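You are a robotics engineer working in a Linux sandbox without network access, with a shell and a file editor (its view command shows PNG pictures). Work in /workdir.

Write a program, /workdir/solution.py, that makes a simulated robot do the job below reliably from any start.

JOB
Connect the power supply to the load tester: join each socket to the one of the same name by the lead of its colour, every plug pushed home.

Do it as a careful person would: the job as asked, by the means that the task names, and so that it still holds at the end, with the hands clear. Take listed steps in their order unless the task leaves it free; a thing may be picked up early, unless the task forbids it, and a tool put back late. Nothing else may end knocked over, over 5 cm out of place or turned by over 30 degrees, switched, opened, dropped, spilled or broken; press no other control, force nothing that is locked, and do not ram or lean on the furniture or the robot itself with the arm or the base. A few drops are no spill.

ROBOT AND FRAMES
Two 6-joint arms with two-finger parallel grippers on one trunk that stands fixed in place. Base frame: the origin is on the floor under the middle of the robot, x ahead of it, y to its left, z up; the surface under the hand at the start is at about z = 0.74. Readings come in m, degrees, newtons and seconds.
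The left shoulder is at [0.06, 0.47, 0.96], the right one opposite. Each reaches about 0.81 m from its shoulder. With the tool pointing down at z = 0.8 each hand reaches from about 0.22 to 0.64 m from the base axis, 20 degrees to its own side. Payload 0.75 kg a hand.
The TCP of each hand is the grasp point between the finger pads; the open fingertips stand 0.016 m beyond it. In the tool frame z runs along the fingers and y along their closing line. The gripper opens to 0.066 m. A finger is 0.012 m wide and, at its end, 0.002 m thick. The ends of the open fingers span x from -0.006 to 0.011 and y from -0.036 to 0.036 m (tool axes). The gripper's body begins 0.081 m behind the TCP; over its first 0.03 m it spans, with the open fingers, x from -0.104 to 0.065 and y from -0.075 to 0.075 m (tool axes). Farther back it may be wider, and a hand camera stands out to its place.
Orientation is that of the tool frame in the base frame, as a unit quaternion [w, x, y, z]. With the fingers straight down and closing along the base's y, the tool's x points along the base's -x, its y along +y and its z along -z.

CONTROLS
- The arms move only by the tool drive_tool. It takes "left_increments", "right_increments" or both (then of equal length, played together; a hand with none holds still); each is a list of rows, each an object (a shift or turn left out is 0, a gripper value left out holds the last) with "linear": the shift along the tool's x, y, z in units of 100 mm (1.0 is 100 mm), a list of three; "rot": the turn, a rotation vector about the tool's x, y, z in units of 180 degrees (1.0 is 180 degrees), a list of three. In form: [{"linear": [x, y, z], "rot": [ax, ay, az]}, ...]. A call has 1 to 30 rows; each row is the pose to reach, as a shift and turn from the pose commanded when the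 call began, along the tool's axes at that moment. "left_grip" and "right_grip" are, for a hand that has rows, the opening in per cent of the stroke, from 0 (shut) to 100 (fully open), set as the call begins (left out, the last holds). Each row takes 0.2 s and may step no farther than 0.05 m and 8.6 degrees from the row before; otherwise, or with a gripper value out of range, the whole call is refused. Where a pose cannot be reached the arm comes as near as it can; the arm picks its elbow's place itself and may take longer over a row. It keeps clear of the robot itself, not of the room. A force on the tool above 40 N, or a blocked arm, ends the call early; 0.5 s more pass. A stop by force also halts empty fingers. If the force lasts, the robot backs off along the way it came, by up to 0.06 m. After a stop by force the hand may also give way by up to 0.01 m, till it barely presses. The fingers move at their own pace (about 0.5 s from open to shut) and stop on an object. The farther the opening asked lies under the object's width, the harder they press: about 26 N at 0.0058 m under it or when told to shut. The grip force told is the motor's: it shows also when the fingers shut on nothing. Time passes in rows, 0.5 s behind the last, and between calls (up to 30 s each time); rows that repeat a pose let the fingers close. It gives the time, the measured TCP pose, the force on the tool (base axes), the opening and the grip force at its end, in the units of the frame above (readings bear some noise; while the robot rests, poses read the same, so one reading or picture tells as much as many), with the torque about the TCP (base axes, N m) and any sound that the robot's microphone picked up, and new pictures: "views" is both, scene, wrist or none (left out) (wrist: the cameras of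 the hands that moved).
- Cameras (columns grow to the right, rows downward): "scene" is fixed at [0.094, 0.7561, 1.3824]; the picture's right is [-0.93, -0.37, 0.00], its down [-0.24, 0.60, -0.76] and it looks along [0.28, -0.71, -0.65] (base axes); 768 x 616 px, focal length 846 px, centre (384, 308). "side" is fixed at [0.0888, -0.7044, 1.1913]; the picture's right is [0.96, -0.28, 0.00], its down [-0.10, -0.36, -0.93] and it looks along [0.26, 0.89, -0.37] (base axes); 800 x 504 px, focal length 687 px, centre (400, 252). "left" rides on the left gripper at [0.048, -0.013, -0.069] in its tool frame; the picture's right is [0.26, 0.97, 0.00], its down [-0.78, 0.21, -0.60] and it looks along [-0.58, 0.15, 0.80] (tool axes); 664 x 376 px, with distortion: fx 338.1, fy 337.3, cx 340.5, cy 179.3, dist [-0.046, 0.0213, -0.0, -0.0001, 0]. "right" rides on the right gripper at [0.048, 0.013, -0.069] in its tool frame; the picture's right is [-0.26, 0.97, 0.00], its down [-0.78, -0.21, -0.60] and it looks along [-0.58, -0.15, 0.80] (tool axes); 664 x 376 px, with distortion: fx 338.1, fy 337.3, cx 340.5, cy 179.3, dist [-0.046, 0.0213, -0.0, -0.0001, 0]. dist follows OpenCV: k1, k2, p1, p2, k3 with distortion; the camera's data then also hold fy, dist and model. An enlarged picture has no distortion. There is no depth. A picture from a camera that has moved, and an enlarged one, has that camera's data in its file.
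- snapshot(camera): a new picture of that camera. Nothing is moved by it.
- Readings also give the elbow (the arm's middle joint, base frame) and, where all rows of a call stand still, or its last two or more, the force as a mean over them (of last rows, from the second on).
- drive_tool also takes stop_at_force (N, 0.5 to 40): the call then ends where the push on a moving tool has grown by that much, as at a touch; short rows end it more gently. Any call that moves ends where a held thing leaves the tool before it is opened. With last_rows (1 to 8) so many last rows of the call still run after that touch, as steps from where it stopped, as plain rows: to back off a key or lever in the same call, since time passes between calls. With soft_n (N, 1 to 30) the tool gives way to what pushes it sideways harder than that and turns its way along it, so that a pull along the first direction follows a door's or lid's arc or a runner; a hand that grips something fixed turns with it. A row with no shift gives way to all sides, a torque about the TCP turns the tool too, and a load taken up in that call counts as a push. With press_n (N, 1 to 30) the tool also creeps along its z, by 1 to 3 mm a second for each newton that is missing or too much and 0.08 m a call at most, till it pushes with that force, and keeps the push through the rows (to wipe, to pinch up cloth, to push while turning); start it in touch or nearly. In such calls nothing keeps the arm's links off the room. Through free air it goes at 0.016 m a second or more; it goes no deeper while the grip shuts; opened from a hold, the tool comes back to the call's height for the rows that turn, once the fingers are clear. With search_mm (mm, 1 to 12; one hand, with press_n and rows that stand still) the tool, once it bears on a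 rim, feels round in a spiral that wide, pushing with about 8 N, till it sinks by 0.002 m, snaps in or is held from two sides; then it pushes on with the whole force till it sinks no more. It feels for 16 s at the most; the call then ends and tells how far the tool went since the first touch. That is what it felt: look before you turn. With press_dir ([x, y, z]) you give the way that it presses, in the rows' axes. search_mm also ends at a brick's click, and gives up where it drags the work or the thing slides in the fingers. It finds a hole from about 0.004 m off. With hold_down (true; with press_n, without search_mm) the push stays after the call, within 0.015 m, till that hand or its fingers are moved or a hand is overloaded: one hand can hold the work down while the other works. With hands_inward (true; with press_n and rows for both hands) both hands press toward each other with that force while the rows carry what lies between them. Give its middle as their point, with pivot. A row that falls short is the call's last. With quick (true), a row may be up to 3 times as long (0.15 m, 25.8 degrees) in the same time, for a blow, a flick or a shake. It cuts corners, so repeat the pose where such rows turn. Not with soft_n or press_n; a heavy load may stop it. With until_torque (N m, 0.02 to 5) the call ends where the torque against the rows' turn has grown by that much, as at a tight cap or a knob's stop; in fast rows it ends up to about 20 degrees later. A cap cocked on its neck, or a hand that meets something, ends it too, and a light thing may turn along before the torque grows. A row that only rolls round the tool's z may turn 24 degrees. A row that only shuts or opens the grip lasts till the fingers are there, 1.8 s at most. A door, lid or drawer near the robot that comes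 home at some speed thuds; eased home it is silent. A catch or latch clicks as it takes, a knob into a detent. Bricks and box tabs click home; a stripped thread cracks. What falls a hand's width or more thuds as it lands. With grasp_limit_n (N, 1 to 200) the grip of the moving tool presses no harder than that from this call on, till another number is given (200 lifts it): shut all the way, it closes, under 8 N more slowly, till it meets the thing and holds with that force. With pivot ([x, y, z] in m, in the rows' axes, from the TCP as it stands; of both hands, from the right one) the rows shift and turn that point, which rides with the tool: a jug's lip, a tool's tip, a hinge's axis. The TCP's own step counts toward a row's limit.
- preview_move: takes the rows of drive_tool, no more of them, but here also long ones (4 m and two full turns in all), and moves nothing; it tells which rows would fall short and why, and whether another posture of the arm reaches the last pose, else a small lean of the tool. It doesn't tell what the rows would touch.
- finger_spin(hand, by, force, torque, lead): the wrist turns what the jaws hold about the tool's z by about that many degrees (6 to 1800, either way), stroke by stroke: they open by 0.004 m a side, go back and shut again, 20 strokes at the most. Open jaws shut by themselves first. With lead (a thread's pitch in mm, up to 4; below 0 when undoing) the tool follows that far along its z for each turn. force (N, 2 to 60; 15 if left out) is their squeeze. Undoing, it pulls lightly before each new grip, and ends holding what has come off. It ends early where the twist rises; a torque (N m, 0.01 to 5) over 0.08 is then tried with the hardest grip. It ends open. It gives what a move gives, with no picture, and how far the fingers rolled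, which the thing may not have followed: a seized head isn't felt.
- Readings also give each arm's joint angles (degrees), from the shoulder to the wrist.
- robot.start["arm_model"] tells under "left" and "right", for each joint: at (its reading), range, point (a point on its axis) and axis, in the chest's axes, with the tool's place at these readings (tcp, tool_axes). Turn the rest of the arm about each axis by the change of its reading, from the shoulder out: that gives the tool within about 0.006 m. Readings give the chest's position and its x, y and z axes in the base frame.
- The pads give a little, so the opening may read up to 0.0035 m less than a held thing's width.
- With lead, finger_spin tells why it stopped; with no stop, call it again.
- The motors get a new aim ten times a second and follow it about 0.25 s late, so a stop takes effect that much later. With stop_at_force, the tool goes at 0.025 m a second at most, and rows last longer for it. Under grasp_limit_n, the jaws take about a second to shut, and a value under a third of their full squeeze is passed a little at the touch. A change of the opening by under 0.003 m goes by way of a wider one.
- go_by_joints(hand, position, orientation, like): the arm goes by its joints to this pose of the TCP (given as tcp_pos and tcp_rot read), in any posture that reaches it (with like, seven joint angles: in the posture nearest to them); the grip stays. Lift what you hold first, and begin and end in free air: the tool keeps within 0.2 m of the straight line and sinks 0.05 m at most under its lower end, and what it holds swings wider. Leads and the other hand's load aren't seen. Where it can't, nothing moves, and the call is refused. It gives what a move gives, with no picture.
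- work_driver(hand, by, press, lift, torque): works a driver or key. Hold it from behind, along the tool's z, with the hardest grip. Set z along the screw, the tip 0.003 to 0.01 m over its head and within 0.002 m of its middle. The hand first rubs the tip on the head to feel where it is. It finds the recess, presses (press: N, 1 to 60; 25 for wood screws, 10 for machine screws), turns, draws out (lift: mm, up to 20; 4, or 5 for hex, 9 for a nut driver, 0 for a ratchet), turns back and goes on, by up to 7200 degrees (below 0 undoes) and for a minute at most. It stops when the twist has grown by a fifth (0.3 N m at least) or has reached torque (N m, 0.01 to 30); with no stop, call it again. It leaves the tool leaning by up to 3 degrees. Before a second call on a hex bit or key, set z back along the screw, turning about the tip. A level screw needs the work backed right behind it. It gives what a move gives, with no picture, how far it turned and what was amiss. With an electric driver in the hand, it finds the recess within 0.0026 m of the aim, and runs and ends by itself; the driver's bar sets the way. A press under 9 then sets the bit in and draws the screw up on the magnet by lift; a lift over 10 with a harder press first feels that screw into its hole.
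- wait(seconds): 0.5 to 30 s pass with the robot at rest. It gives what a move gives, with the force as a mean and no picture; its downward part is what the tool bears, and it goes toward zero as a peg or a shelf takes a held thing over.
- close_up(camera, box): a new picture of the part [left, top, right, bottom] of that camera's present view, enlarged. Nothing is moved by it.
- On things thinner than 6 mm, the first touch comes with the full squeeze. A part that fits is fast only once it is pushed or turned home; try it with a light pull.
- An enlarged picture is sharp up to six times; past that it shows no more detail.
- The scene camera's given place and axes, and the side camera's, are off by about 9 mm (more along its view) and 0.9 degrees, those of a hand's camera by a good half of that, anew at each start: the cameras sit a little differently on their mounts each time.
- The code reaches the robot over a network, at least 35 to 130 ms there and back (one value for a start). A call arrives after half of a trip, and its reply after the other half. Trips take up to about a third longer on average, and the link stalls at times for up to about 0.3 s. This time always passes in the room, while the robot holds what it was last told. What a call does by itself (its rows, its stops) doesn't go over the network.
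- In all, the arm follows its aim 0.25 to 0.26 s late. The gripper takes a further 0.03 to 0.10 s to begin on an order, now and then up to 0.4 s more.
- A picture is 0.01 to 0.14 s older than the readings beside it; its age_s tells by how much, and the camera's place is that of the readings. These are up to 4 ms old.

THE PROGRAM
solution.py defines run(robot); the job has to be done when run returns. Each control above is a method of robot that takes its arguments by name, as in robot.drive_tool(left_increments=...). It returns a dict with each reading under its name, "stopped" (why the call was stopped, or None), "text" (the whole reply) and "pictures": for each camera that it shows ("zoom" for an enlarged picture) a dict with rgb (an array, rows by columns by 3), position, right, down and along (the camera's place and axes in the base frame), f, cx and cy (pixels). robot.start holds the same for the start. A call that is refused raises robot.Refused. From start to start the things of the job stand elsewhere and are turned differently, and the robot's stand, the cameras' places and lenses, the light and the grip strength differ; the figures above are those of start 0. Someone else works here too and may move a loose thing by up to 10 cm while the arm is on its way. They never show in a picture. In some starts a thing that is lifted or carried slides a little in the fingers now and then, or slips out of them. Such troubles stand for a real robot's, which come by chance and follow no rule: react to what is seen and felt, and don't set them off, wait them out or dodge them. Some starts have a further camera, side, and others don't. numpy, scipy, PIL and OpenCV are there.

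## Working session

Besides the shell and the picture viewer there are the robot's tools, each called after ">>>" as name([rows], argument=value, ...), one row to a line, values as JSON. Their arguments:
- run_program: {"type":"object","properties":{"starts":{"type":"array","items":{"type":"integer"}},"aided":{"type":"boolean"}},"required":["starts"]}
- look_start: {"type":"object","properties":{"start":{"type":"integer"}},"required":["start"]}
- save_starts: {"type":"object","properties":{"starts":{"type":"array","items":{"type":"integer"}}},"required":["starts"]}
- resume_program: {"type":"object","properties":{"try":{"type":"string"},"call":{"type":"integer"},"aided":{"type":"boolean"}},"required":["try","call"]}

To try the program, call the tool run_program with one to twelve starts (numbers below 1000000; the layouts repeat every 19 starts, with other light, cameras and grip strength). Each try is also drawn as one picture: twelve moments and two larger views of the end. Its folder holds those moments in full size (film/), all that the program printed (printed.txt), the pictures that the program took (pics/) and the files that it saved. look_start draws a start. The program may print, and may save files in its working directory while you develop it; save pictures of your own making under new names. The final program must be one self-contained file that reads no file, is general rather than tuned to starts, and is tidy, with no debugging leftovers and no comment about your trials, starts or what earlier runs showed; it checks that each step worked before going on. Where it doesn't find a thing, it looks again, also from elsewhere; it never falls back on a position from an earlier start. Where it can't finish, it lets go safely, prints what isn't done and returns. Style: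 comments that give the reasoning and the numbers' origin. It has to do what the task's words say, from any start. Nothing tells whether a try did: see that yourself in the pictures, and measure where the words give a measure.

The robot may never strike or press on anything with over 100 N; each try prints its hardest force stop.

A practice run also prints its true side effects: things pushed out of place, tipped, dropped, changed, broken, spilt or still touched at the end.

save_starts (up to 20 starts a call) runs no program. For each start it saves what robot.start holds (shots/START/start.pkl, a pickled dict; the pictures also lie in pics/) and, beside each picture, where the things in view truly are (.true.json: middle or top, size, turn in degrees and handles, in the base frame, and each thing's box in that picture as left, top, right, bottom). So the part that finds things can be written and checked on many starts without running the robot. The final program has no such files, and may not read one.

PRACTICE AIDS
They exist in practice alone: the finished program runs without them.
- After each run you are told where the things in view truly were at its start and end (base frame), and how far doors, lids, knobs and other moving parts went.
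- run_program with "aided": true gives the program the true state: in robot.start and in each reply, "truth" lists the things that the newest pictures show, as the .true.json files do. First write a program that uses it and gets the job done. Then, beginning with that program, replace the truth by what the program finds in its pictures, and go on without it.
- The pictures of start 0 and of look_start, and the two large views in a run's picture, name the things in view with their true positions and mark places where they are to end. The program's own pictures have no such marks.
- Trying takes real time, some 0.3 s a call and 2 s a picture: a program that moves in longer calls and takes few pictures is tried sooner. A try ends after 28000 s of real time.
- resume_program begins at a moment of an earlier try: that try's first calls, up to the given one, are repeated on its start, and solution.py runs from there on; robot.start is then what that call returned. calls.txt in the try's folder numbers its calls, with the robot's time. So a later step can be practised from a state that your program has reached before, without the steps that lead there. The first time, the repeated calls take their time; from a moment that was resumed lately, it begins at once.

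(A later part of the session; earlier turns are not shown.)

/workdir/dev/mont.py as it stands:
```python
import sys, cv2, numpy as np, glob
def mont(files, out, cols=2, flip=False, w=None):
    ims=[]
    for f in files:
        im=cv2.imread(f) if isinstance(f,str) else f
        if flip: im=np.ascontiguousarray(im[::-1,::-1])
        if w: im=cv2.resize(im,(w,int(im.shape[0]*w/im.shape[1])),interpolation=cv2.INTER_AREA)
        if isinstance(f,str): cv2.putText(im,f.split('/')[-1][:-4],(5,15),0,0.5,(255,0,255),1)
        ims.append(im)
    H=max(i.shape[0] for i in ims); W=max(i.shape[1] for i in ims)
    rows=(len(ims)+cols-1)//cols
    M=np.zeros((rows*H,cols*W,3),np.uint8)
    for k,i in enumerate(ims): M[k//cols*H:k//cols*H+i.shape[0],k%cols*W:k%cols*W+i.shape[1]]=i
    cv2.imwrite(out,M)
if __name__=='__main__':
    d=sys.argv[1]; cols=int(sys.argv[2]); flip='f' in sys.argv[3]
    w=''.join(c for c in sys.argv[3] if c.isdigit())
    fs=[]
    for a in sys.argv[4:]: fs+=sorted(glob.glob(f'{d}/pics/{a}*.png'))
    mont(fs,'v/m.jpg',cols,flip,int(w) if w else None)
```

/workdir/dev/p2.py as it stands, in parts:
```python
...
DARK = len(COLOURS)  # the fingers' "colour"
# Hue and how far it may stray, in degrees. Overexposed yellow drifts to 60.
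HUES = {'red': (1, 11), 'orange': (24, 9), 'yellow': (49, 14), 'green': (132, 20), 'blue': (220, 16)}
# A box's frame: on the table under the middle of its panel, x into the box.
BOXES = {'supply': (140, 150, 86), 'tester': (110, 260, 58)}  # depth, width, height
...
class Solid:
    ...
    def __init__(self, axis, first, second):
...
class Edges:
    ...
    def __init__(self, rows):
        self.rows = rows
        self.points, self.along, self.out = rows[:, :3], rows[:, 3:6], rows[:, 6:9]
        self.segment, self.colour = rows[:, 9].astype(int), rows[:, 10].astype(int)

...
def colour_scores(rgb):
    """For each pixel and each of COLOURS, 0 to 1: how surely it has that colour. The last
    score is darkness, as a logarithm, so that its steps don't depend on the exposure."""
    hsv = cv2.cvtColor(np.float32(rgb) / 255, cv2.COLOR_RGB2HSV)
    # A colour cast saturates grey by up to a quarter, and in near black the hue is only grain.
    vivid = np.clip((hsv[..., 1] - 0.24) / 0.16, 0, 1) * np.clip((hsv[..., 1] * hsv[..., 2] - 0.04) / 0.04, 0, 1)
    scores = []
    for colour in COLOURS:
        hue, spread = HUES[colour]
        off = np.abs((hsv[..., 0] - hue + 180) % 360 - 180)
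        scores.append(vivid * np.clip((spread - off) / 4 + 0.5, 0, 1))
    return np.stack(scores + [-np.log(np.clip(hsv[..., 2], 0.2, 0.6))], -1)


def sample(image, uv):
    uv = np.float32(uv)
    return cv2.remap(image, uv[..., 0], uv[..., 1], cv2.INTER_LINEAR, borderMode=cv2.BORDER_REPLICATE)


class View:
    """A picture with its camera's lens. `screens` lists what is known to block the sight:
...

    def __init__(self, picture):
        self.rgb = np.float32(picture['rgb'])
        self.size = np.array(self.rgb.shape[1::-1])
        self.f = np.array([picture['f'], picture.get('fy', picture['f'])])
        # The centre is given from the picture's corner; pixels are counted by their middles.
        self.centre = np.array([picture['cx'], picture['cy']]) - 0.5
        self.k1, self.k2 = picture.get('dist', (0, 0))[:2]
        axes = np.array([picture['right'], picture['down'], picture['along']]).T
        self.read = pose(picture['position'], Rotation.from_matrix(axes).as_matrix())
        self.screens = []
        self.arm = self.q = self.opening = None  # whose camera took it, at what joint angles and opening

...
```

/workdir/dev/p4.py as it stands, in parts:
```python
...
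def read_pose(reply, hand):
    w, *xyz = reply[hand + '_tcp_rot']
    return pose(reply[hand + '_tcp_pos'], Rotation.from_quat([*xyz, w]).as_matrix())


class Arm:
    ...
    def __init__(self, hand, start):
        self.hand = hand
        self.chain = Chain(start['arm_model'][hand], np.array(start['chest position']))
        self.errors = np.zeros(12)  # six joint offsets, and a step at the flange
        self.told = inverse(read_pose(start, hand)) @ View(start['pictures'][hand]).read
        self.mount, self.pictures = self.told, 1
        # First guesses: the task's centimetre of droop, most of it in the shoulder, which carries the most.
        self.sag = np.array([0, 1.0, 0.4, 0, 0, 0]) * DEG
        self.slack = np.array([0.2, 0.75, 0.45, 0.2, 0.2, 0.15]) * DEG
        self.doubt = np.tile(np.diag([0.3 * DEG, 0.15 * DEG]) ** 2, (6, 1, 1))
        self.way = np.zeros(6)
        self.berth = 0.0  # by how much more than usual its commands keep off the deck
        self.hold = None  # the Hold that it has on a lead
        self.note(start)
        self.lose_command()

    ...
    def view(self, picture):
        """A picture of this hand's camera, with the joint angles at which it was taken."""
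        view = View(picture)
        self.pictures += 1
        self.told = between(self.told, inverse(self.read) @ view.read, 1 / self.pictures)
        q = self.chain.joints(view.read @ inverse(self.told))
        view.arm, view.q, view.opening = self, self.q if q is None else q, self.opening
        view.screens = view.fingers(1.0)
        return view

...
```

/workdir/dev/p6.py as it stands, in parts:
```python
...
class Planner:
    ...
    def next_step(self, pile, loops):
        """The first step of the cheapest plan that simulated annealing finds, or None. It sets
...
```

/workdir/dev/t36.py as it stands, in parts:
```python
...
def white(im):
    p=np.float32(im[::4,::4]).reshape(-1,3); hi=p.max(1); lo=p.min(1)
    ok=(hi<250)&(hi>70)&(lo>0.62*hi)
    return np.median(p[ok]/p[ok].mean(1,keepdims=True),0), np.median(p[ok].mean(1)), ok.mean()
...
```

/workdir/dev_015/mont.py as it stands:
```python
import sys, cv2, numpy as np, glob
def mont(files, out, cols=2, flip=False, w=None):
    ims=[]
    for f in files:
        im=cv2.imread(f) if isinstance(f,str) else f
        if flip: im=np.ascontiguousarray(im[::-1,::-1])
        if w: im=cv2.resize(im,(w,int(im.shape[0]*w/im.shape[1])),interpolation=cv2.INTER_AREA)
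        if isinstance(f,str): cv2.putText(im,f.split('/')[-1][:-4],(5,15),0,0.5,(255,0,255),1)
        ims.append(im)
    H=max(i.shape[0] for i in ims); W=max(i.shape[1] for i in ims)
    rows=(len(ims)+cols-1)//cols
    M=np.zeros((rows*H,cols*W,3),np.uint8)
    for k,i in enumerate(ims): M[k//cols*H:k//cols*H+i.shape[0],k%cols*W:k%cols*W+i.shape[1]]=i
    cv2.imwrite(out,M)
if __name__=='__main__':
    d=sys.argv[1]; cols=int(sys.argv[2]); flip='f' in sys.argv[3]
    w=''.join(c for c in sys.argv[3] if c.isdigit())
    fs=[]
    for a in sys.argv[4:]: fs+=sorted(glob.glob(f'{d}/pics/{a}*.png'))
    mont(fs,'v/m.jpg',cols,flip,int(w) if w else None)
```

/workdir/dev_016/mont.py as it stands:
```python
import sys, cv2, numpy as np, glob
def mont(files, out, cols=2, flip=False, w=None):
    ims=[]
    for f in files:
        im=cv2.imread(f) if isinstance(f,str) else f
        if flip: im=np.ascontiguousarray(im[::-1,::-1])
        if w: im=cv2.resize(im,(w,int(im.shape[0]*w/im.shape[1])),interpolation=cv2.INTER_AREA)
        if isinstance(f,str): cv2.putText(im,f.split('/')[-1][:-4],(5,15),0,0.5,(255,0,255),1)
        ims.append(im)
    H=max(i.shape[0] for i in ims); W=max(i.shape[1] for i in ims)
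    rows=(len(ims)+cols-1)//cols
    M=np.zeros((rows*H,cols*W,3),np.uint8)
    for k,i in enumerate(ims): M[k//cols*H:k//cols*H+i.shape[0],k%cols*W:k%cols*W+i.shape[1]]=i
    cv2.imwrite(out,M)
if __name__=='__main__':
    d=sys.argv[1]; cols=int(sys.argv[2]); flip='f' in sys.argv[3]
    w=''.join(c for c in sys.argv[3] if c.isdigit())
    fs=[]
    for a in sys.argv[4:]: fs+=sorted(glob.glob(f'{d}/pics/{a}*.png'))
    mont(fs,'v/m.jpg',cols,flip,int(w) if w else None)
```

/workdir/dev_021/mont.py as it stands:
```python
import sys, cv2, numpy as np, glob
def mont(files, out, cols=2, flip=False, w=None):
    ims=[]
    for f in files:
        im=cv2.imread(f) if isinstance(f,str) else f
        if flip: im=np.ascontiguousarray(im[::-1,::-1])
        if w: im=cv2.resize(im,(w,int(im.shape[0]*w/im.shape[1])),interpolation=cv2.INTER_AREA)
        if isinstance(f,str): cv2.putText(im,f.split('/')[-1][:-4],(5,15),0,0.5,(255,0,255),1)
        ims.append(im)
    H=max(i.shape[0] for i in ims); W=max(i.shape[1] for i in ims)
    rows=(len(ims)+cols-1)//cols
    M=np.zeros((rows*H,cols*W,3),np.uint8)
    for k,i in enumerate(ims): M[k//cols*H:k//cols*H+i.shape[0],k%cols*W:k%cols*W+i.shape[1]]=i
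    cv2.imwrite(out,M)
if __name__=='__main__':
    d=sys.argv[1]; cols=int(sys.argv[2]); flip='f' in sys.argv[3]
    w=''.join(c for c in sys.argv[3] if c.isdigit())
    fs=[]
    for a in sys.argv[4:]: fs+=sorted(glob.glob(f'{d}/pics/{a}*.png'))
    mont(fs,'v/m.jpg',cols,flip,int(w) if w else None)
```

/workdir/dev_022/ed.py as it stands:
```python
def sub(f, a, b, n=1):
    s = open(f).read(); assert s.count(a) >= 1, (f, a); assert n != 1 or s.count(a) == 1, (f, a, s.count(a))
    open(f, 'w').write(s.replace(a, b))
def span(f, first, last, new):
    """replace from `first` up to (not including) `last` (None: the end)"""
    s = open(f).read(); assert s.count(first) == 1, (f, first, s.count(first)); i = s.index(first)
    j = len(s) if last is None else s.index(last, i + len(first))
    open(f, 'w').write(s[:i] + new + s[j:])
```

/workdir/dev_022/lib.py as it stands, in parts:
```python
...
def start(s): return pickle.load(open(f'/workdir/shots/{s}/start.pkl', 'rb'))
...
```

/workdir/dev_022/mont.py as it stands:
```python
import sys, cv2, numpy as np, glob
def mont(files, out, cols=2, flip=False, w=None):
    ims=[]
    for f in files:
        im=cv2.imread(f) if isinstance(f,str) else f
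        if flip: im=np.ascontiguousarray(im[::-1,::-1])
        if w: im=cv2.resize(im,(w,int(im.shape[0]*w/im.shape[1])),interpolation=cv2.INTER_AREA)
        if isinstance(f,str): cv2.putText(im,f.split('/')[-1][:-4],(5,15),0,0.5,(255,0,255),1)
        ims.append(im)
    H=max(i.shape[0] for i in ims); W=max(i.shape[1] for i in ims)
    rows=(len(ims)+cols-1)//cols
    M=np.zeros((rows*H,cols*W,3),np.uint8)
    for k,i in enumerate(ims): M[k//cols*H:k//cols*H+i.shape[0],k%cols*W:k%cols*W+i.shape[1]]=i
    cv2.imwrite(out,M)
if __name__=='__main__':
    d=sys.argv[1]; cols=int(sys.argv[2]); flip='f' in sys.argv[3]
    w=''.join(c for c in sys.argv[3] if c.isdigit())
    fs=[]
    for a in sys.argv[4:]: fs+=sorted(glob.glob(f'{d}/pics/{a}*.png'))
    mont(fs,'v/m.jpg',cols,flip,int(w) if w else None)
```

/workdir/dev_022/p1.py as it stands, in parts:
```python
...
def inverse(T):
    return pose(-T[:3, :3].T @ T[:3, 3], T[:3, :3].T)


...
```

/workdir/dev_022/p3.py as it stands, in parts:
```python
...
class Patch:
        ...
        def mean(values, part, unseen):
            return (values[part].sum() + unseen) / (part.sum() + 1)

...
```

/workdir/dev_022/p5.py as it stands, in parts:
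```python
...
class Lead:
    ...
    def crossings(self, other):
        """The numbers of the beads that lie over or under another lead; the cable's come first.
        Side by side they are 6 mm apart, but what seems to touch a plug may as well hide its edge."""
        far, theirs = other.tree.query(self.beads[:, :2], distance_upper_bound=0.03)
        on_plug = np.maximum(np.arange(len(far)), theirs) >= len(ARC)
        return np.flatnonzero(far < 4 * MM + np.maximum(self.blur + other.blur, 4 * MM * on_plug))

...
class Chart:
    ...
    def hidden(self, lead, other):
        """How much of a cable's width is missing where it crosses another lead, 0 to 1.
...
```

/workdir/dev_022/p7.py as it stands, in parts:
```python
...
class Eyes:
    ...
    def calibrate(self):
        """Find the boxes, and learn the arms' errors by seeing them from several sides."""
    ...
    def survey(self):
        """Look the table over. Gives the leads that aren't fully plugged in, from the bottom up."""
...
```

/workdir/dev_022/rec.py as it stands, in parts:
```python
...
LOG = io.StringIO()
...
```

View /workdir/v/m.jpg

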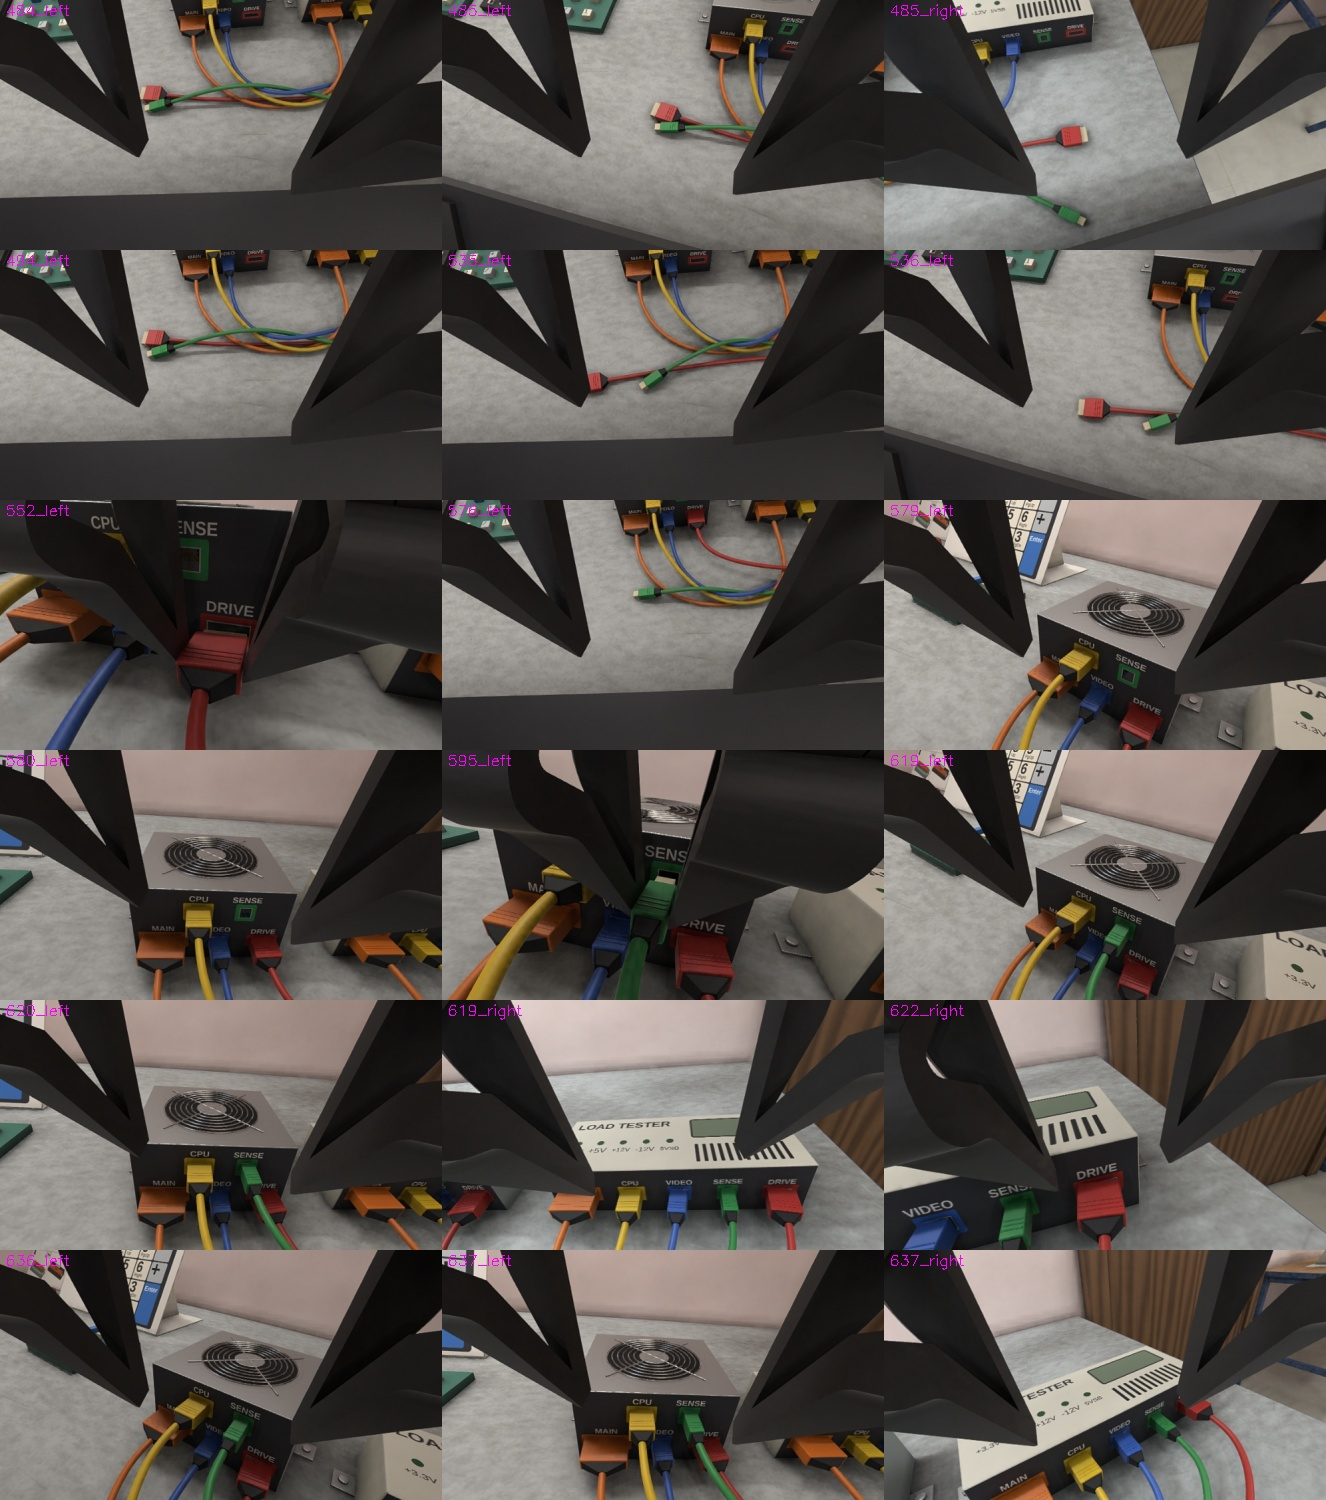

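```bash
cd /workdir && python3 dev/mont.py runs/022_start51 4 f332 025_left 027_right 213_left 214_right 251_left 252_right 272_left 273_right 291_left 292_right 313_left 314_right 334_left 335_right 342_left 343_right 361_left 362_right 380_left 381_right 398_left 399_right 440_left 441_right 484_left 485_right 514_left 515_right 535_left 536_right 576_left 577_right
```

```text
(no output)
```

View /workdir/v/m.jpg

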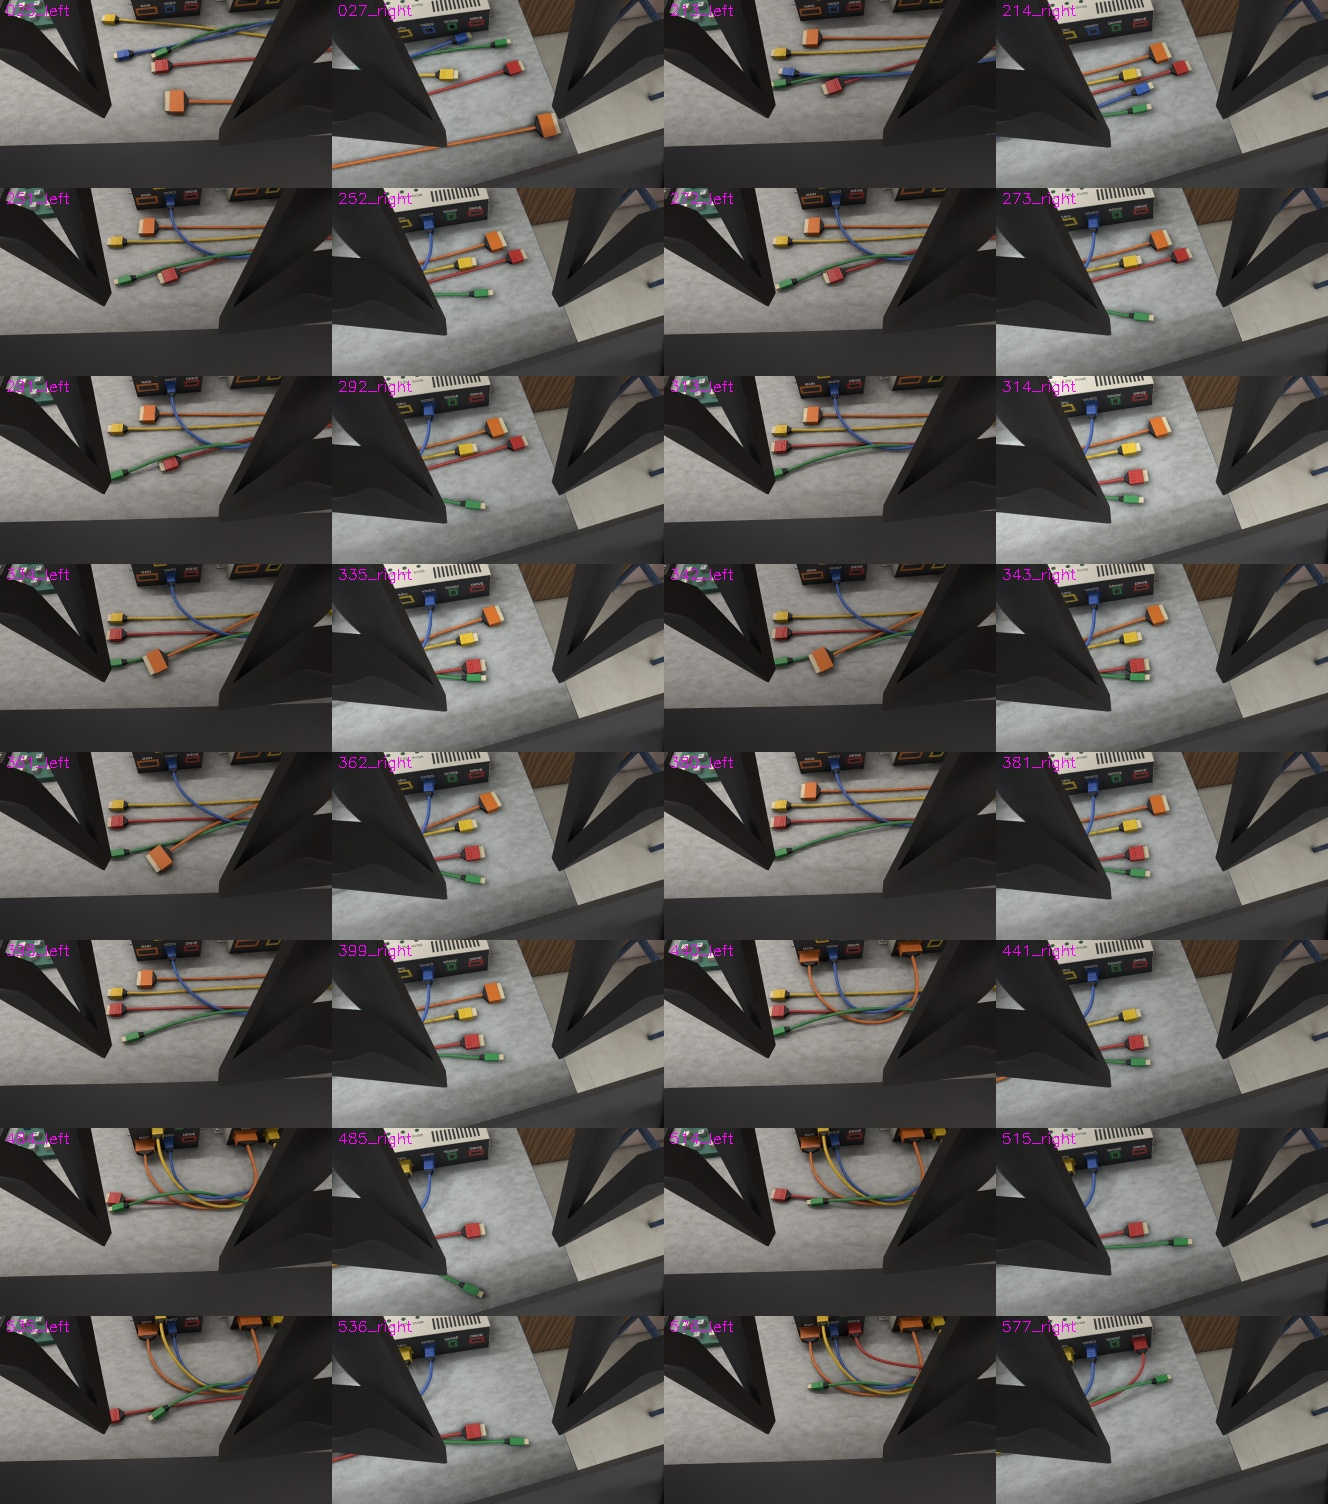

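```bash
cd /workdir && export OMP_NUM_THREADS=1 OPENBLAS_NUM_THREADS=1 && cat > dev/picsonly.py <<'EOF'
"""A Job from a try's pictures alone (for tries without the recorder)."""
import glob, os, json, pickle, cv2, numpy as np, subprocess
def load(run, start):
    src = ''.join(open(f).read() for f in sorted(glob.glob('/workdir/dev/p[0-9].py'))) + open('/workdir/dev/rec.py').read()
    G = {'__name__': 'sol', 'REPLAY': True}; exec(compile(src, 'sol', 'exec'), G)
    d = f'/workdir/runs/{run}/pics/'
    shots = {}
    for f in glob.glob(d + '*.png'):
        k, cam = os.path.basename(f)[:-4].split('_')
        if cam in ('left', 'right'): shots.setdefault(int(k), []).append(cam)
    class R:
        class Refused(Exception): pass
        calls = []
    R.start = pickle.load(open(f'/workdir/shots/{start}/start.pkl', 'rb'))
    job = G['Job'](R); job.at = 0
    def nxt(arms, opening=0.066):
        job.at = min(k for k in shots if k > job.at); out = {}
        for arm in arms:
            if arm.hand in shots[job.at]:
                p = json.load(open(f'{d}{job.at:03d}_{arm.hand}.json')); p['rgb'] = cv2.imread(f'{d}{job.at:03d}_{arm.hand}.png')[..., ::-1]
                arm.opening = opening; out[arm] = arm.view(p)
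        return out
    job.nxt = nxt
    job.rig.sync = lambda arm: None
    job.rig.rest = lambda arms, *a, **k: nxt(arms)
    job.eyes.look_at = lambda targets, R, distance, opening=0.066: list(nxt(list(targets), opening).values())
    job.eyes.calibrate(); job.planner = G['Planner'](job.arms, job.bench)
    return G, job
EOF
cat > dev/t37.py <<'EOF'
import sys; sys.path.insert(0,'dev')
from picsonly import *
G, job = load('022_start51', 51); LOG=G['LOG']; print(LOG.getvalue()[-300:])
import itertools
ims=[]
for k in (25,51,72,92,114,133,155,173,195,213):
    job.at=k-1; prev=job.eyes.pile
    pile=job.eyes.survey(); ch=job.eyes.chart
    step=job.planner.next_step(pile,())
    lead=next(l for l in pile if l.colour==step[0]); above=pile[pile.index(lead):]
    job.eyes.lifted=[l for l in above if len(l.crossings(lead))]
    if step[1]: job.planner.shifts[step[0]]+=1
    c,plan=job.planner.last
    print(k,'pile',''.join(l.colour[0] for l in pile),'plan',round(c,2),' '.join(s[0][0]+('>' if s[1] else '') for s in plan), {a.colour[0]+b.colour[0]:(round(float(ch.hidden(a,b)),2),round(float(ch.hidden(b,a)),2)) for a,b in itertools.combinations(pile,2) if len(a.crossings(b))},flush=True)
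    ims.append(cv2.putText(cv2.resize(np.uint8(ch.rgb)[::-1,::-1,::-1][50:210,70:390],None,fx=2,fy=2),str(k),(5,20),0,0.7,(0,255,255),2))
from mont import mont; mont(ims,'v/m.jpg',2)
EOF
timeout 560 python3 dev/t37.py
```

```text
.1 -0.5  0.   0. ]
mount left 0 [ 0. -0.  0.  0.  0.  0.]
mount right 0 [ 0. -0.  0.  0.  0.  0.]
sightings Counter({('left', 'supply'): 4, ('right', 'tester'): 3, ('right', 'supply'): 2})
sightings Counter({('left', 'supply'): 1}) [3.6]
boxes [433.7 128.9 739.2  -3.4] [ 498.8 -104.7  740.     0. ]

25 pile orbyg plan 17.39 g> y> b> r b g o> o y {'rb': (2.0, -1.49), 'rg': (1.0, 0.3), 'by': (1.0, 1.0), 'bg': (2.0, -2.3), 'yg': (1.0, 1.0)}
51 pile obgyr plan 24.94 r> y> g> b> b r o> g o y {'by': (0.0, 0.0), 'gy': (0.0, 0.0), 'yr': (0.3, -5.12)}
72 pile bygor plan 25.94 o> r> g> y> r b> b g y> o y {'by': (1.0, 1.0), 'bg': (1.0, 1.0), 'br': (1.0, 0.3), 'yr': (2.0, 1.0), 'go': (2.0, 1.0), 'gr': (1.0, 0.3)}
92 pile oybrg plan 35.67 g> o> r> b> o y> b y r g {'og': (1.0, 0.3), 'yr': (2.0, -0.15), 'br': (1.0, 1.0), 'bg': (1.0, 1.0), 'rg': (2.0, 1.0)}
114 pile ogybr plan 35.93 o> r> b> y> r g> b g o y {'gy': (-0.27, 0.01), 'gb': (1.0, 1.0), 'gr': (1.0, 0.19), 'yb': (0.0, 0.0), 'yr': (2.0, -0.55), 'br': (1.0, 1.0)}
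133 pile ogybr plan 36.95 o> r> b> y> g> b g> r g o y {'gy': (0.0, 0.0), 'gb': (1.0, 0.0), 'gr': (1.0, -0.1), 'yb': (0.02, 0.08), 'yr': (0.0, -0.1), 'br': (0.3, 0.36)}
155 pile rgyb plan 22.39 b> g> r> r b g {'rg': (2.0, 1.0), 'ry': (1.0, 0.0), 'rb': (2.0, 1.0), 'gy': (1.0, 0.0), 'gb': (1.0, 1.0), 'yb': (0.0, 0.0)}
173 pile brg plan 9.67 b> g> r> r b g {'rg': (2.0, 0.06)}
195 pile rg plan 2.3 r> r {}Traceback (most recent call last):
  File "/workdir/dev/t37.py", line 10, in <module>
    lead=next(l for l in pile if l.colour==step[0]); above=pile[pile.index(lead):]
  File "/workdir/dev/t37.py", line 10, in <genexpr>
    lead=next(l for l in pile if l.colour==step[0]); above=pile[pile.index(lead):]
                                           ~~~~^^^
TypeError: 'NoneType' object is not subscriptable
```

View /workdir/v/m.jpg

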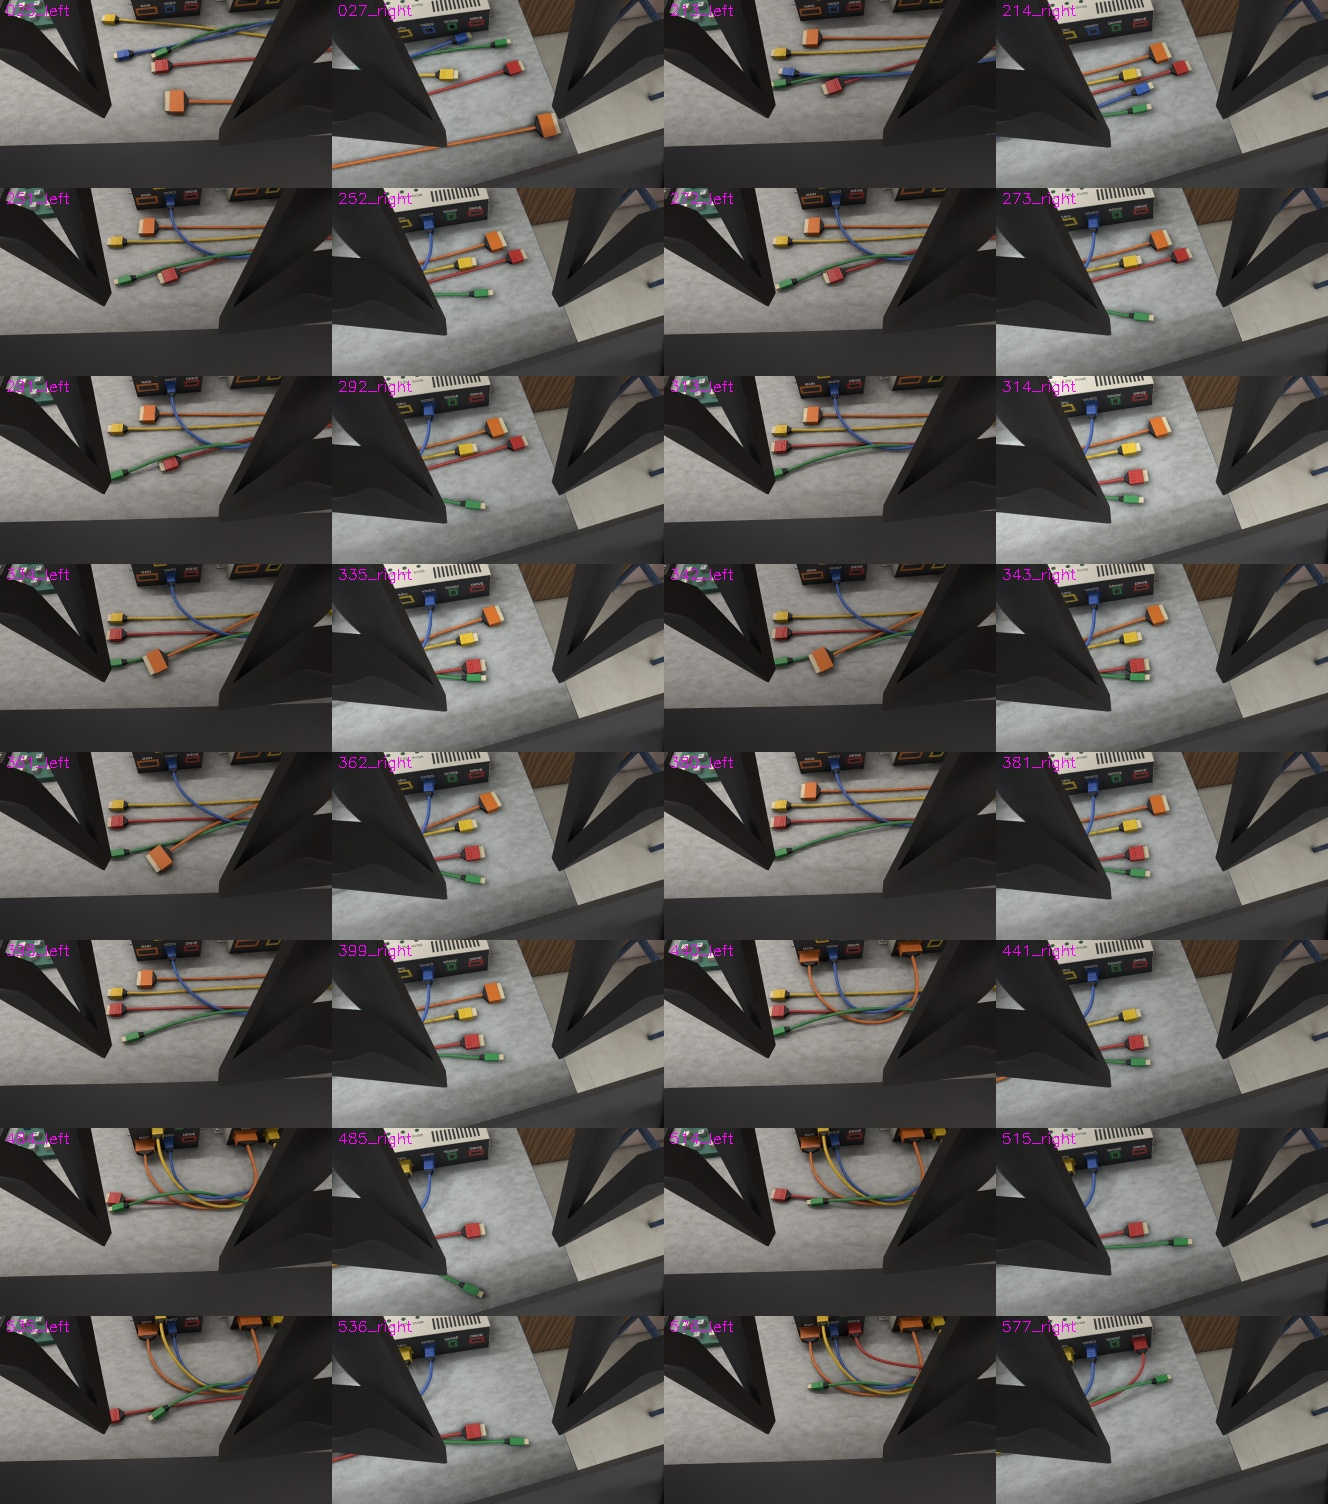

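```bash
cd /workdir && export OMP_NUM_THREADS=1 OPENBLAS_NUM_THREADS=1 && sed -i "s|arm.opening = opening; out\[arm\] = arm.view(p)|arm.opening = opening; arm.read = G['View'](p).read @ G['inverse'](arm.told); out[arm] = arm.view(p)|" dev/picsonly.py && rm v/m.jpg && timeout 570 python3 dev/t37.py
```

```text
-0.   0. ]
sightings Counter({('left', 'supply'): 9, ('right', 'tester'): 7, ('right', 'supply'): 2})
sightings Counter({('left', 'supply'): 9, ('right', 'tester'): 9, ('left', 'tester'): 4, ('right', 'supply'): 3}) [ 7.2  7.3  9.4 11.7]
boxes [464.5 150.  739.6   0.6] [ 467.9 -121.4  739.7    0.6]

25 pile orybg plan 8.37 g> b> y> r> r b g o> o y {'yb': (1.0, 0.07), 'yg': (1.0, 0.16), 'bg': (1.0, 1.0)}
51 pile orybg plan 8.4 g> r> b> y> r b g o> o y {'yb': (1.0, 0.06), 'yg': (1.0, 1.0), 'bg': (1.0, 1.0)}
72 pile oyrgb plan 7.01 b r> y> r g o> o y {'og': (0.3, 0.45), 'ob': (2.0, 0.65), 'yr': (0.3, 0.1), 'yb': (1.0, 0.11), 'rb': (1.0, 0.07), 'gb': (1.0, 1.0)}
92 pile oyrbg plan 10.56 g> b r> y> r g o> o y {'yr': (0.3, -0.0), 'rb': (1.0, 1.0), 'rg': (1.0, 1.0), 'bg': (1.0, 1.0)}
114 pile oyrbg plan 8.35 o> g> b r> o y r g {'yr': (0.3, -0.11), 'rb': (1.0, 1.0), 'rg': (1.0, 1.0), 'bg': (1.0, 1.0)}
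133 pile oyrbg plan 8.32 o> g> b r> o y r g {'yr': (0.3, -0.01), 'rb': (1.0, 1.0), 'rg': (1.0, 1.0), 'bg': (1.0, 1.0)}
155 pile oyrbg plan 6.13 g> b r> o y r g {'yr': (0.3, -0.05), 'rb': (1.0, 1.0), 'rg': (1.0, 1.0), 'bg': (1.0, 1.0)}
173 pile oygrb plan 4.53 b> b r> o y r g {'yr': (0.3, 0.09), 'yb': (0.3, 0.3), 'gr': (0.28, 0.3), 'gb': (1.0, 1.0), 'rb': (1.0, 0.23)}
195 pile oyrbg plan 11.03 g> b r> o y r g {'yr': (0.3, 0.06), 'rb': (1.0, 1.0), 'rg': (1.0, 1.0), 'bg': (1.0, 1.0)}
213 pile oyrgb plan 7.17 b g> r> o y r g {'yr': (0.3, 0.2), 'rg': (1.0, 0.6), 'rb': (1.0, 0.03), 'gb': (1.0, 1.0)}
```

View /workdir/v/m.jpg

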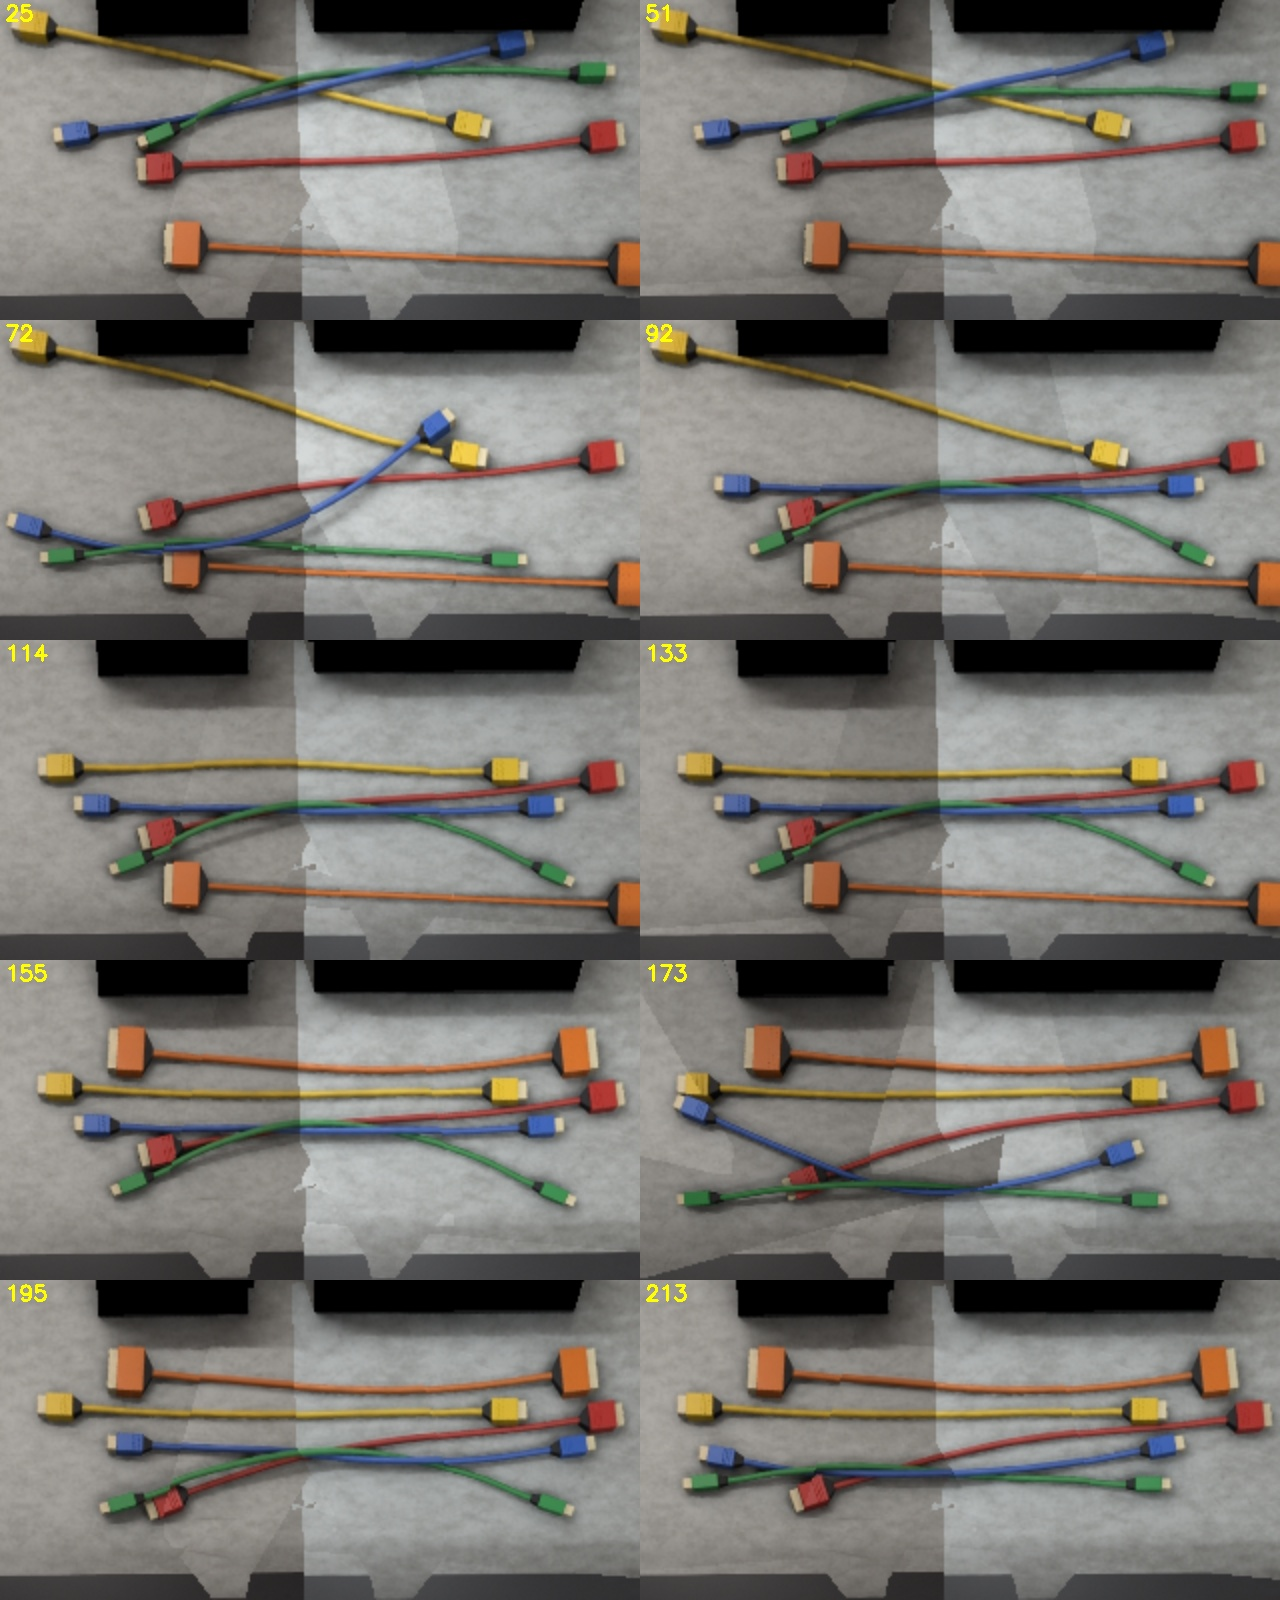

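```bash
cd /workdir && python3 - <<'EOF'
import sys; sys.path.insert(0, 'dev')
from ed import sub, span
f='dev/p2.py'
span(f, "# Hue and how far", "# A box's frame", """# Hue and how far it may stray, in degrees, with the colour cast taken out. Overexposed yellow
# drifts to 60; green has no neighbour, and takes on the most from the light that other things throw.
HUES = {'red': (1, 11), 'orange': (23, 9), 'yellow': (49, 14), 'green': (131, 23), 'blue': (222, 17)}
""")
sub(f, "    # A colour cast saturates grey by up to a quarter, and in near black the hue is only grain.\n",
       "    # The cream noses are saturated by up to a quarter, and in near black the hue is only grain.\n")
sub(f, "def sample(image, uv):", '''def colour_cast(rgb):
    """A camera's gain for red, green and blue, from a picture that mostly shows the grey table:
    the middling tint of what is neither dark, nor blown out, nor more coloured than a cast can make it."""
    pixels = np.float32(rgb).reshape(-1, 3)
    high, low = pixels.max(1), pixels.min(1)
    grey = pixels[(high > 70) & (high < 250) & (low > 0.62 * high)]
    return np.median(grey / grey.mean(1, keepdims=True), 0) if len(grey) else np.ones(3)


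def sample(image, uv):''')
sub(f, '''    def __init__(self, picture):
        self.rgb = np.float32(picture['rgb'])
''', '''    def __init__(self, picture, cast):
        # All channels are cut off at one level, so that what was blown out stays white.
        self.rgb = np.float32(np.minimum(picture['rgb'] / cast, 255 / cast.max()))
''')
f='dev/p4.py'
sub(f, "        self.told = inverse(read_pose(start, hand)) @ View(start['pictures'][hand]).read\n",
"""        self.cast = colour_cast(start['pictures'][hand]['rgb'])
        self.told = inverse(read_pose(start, hand)) @ View(start['pictures'][hand], self.cast).read
""")
sub(f, "        view = View(picture)\n", "        view = View(picture, self.cast)\n")
sub('dev/picsonly.py', "G['View'](p).read", "G['View'](p, arm.cast).read")
EOF
cat dev/rp.py; for d in runs/019* runs/020* runs/021*; do echo -n "$d: "; grep -E "^(PLAN|RESEAT|SETBACK)" $d/log.txt | awk '{printf "%s ", ($1=="PLAN")?$2:($1=="RESEAT"?"RESEAT"$2$3$4:"!")}'; echo; done | tr -d "'"
```

```text
"""rp(run, cp) steps the present code from a checkpoint against the recorded replies."""
import sys, glob; sys.path.insert(0, '/workdir/dev')
from replay import Replay, Over
from mont import mont
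REPLAY = True
for _f in sorted(glob.glob('/workdir/dev/p[0-9]*.py')) + ['/workdir/dev/rec.py']:
    exec(compile(open(_f).read(), _f, 'exec'))
exec('def overlay' + open('/workdir/dev/lib.py').read().split('def overlay')[1].split('\nU =')[0])
Arm.berth = 0.0; Eyes.pile = Eyes.lifted = (); Rig.heard = set()
def load(run, k, upto=None):
    R = Replay('/workdir/runs/' + run, upto); R.k = k
    rec = Recorder(R); rec.calls = [None] * (k + 1)
    job = restore(f'/workdir/runs/{run}/cp_{k:03d}.pkl', rec)
    if job.planner and not hasattr(job.planner, 'dice'): job.planner = Planner(job.arms, job.bench)
    return job, R
def rp(run, k, upto=None, steps=1, hook=None):
    job, R = load(run, k, upto)
    if hook: hook(job)
    try:
        for _ in range(steps): job.step()
    except Over: pass
    except Setback as e: print('SETBACK', e, file=LOG)
    return job, R
if __name__ == '__main__' and len(sys.argv) > 2:
    rp(sys.argv[1], int(sys.argv[2]), int(sys.argv[3]) if len(sys.argv) > 3 else None)
    print(LOG.getvalue())
def view_at(job, R, k, hand):
    job.rig.note(R.full(k)); arm = job.arms[HANDS.index(hand)]
    return job.rig.views([arm])[arm]
runs/019_start0: r> b> g> y> r b g o> o o+ y 
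runs/019_start11: g> b> ! r> b o o+ y r g 
runs/019_start13: g> b r> o> o y> r g> g y 
runs/019_start2: b> o> y> g> b r g o o+ y 
runs/019_start4: y> g> r o o+ y> g> b y g 
runs/019_start8: g> b y> r g o o+ y 
runs/020_start14: o> r> g> b o o+ y r g 
runs/020_start15: y> ! r> b> b> y> ! y> g> ! g> r b o> g o ! o o+ y y+ 
runs/020_start16: g> b o> ! b+ r g o o+ y y+ 
runs/020_start17: b> g> b y> r o> g ! g o y RESEAT(red,1)3.7 
runs/020_start18: y> b> g> b ! b r g o y 
runs/020_start22: y> ! y> b> y> r> g> b r g o> ! o> o y 
runs/021_start20: o> y> g> g> r b g o o+ y 
runs/021_start24: g> b r> o> o g> y r g 
runs/021_start26: r> g> o o+ g> b ! b b+ y y+ r ! r g 
runs/021_start28: r> ! r> y> g> r b g o ! o+ y 
runs/021_start29: r> y> g> r b o> g o y 
runs/021_start31: g> r> y> ! y> ! y> r b g o o+ y 
```

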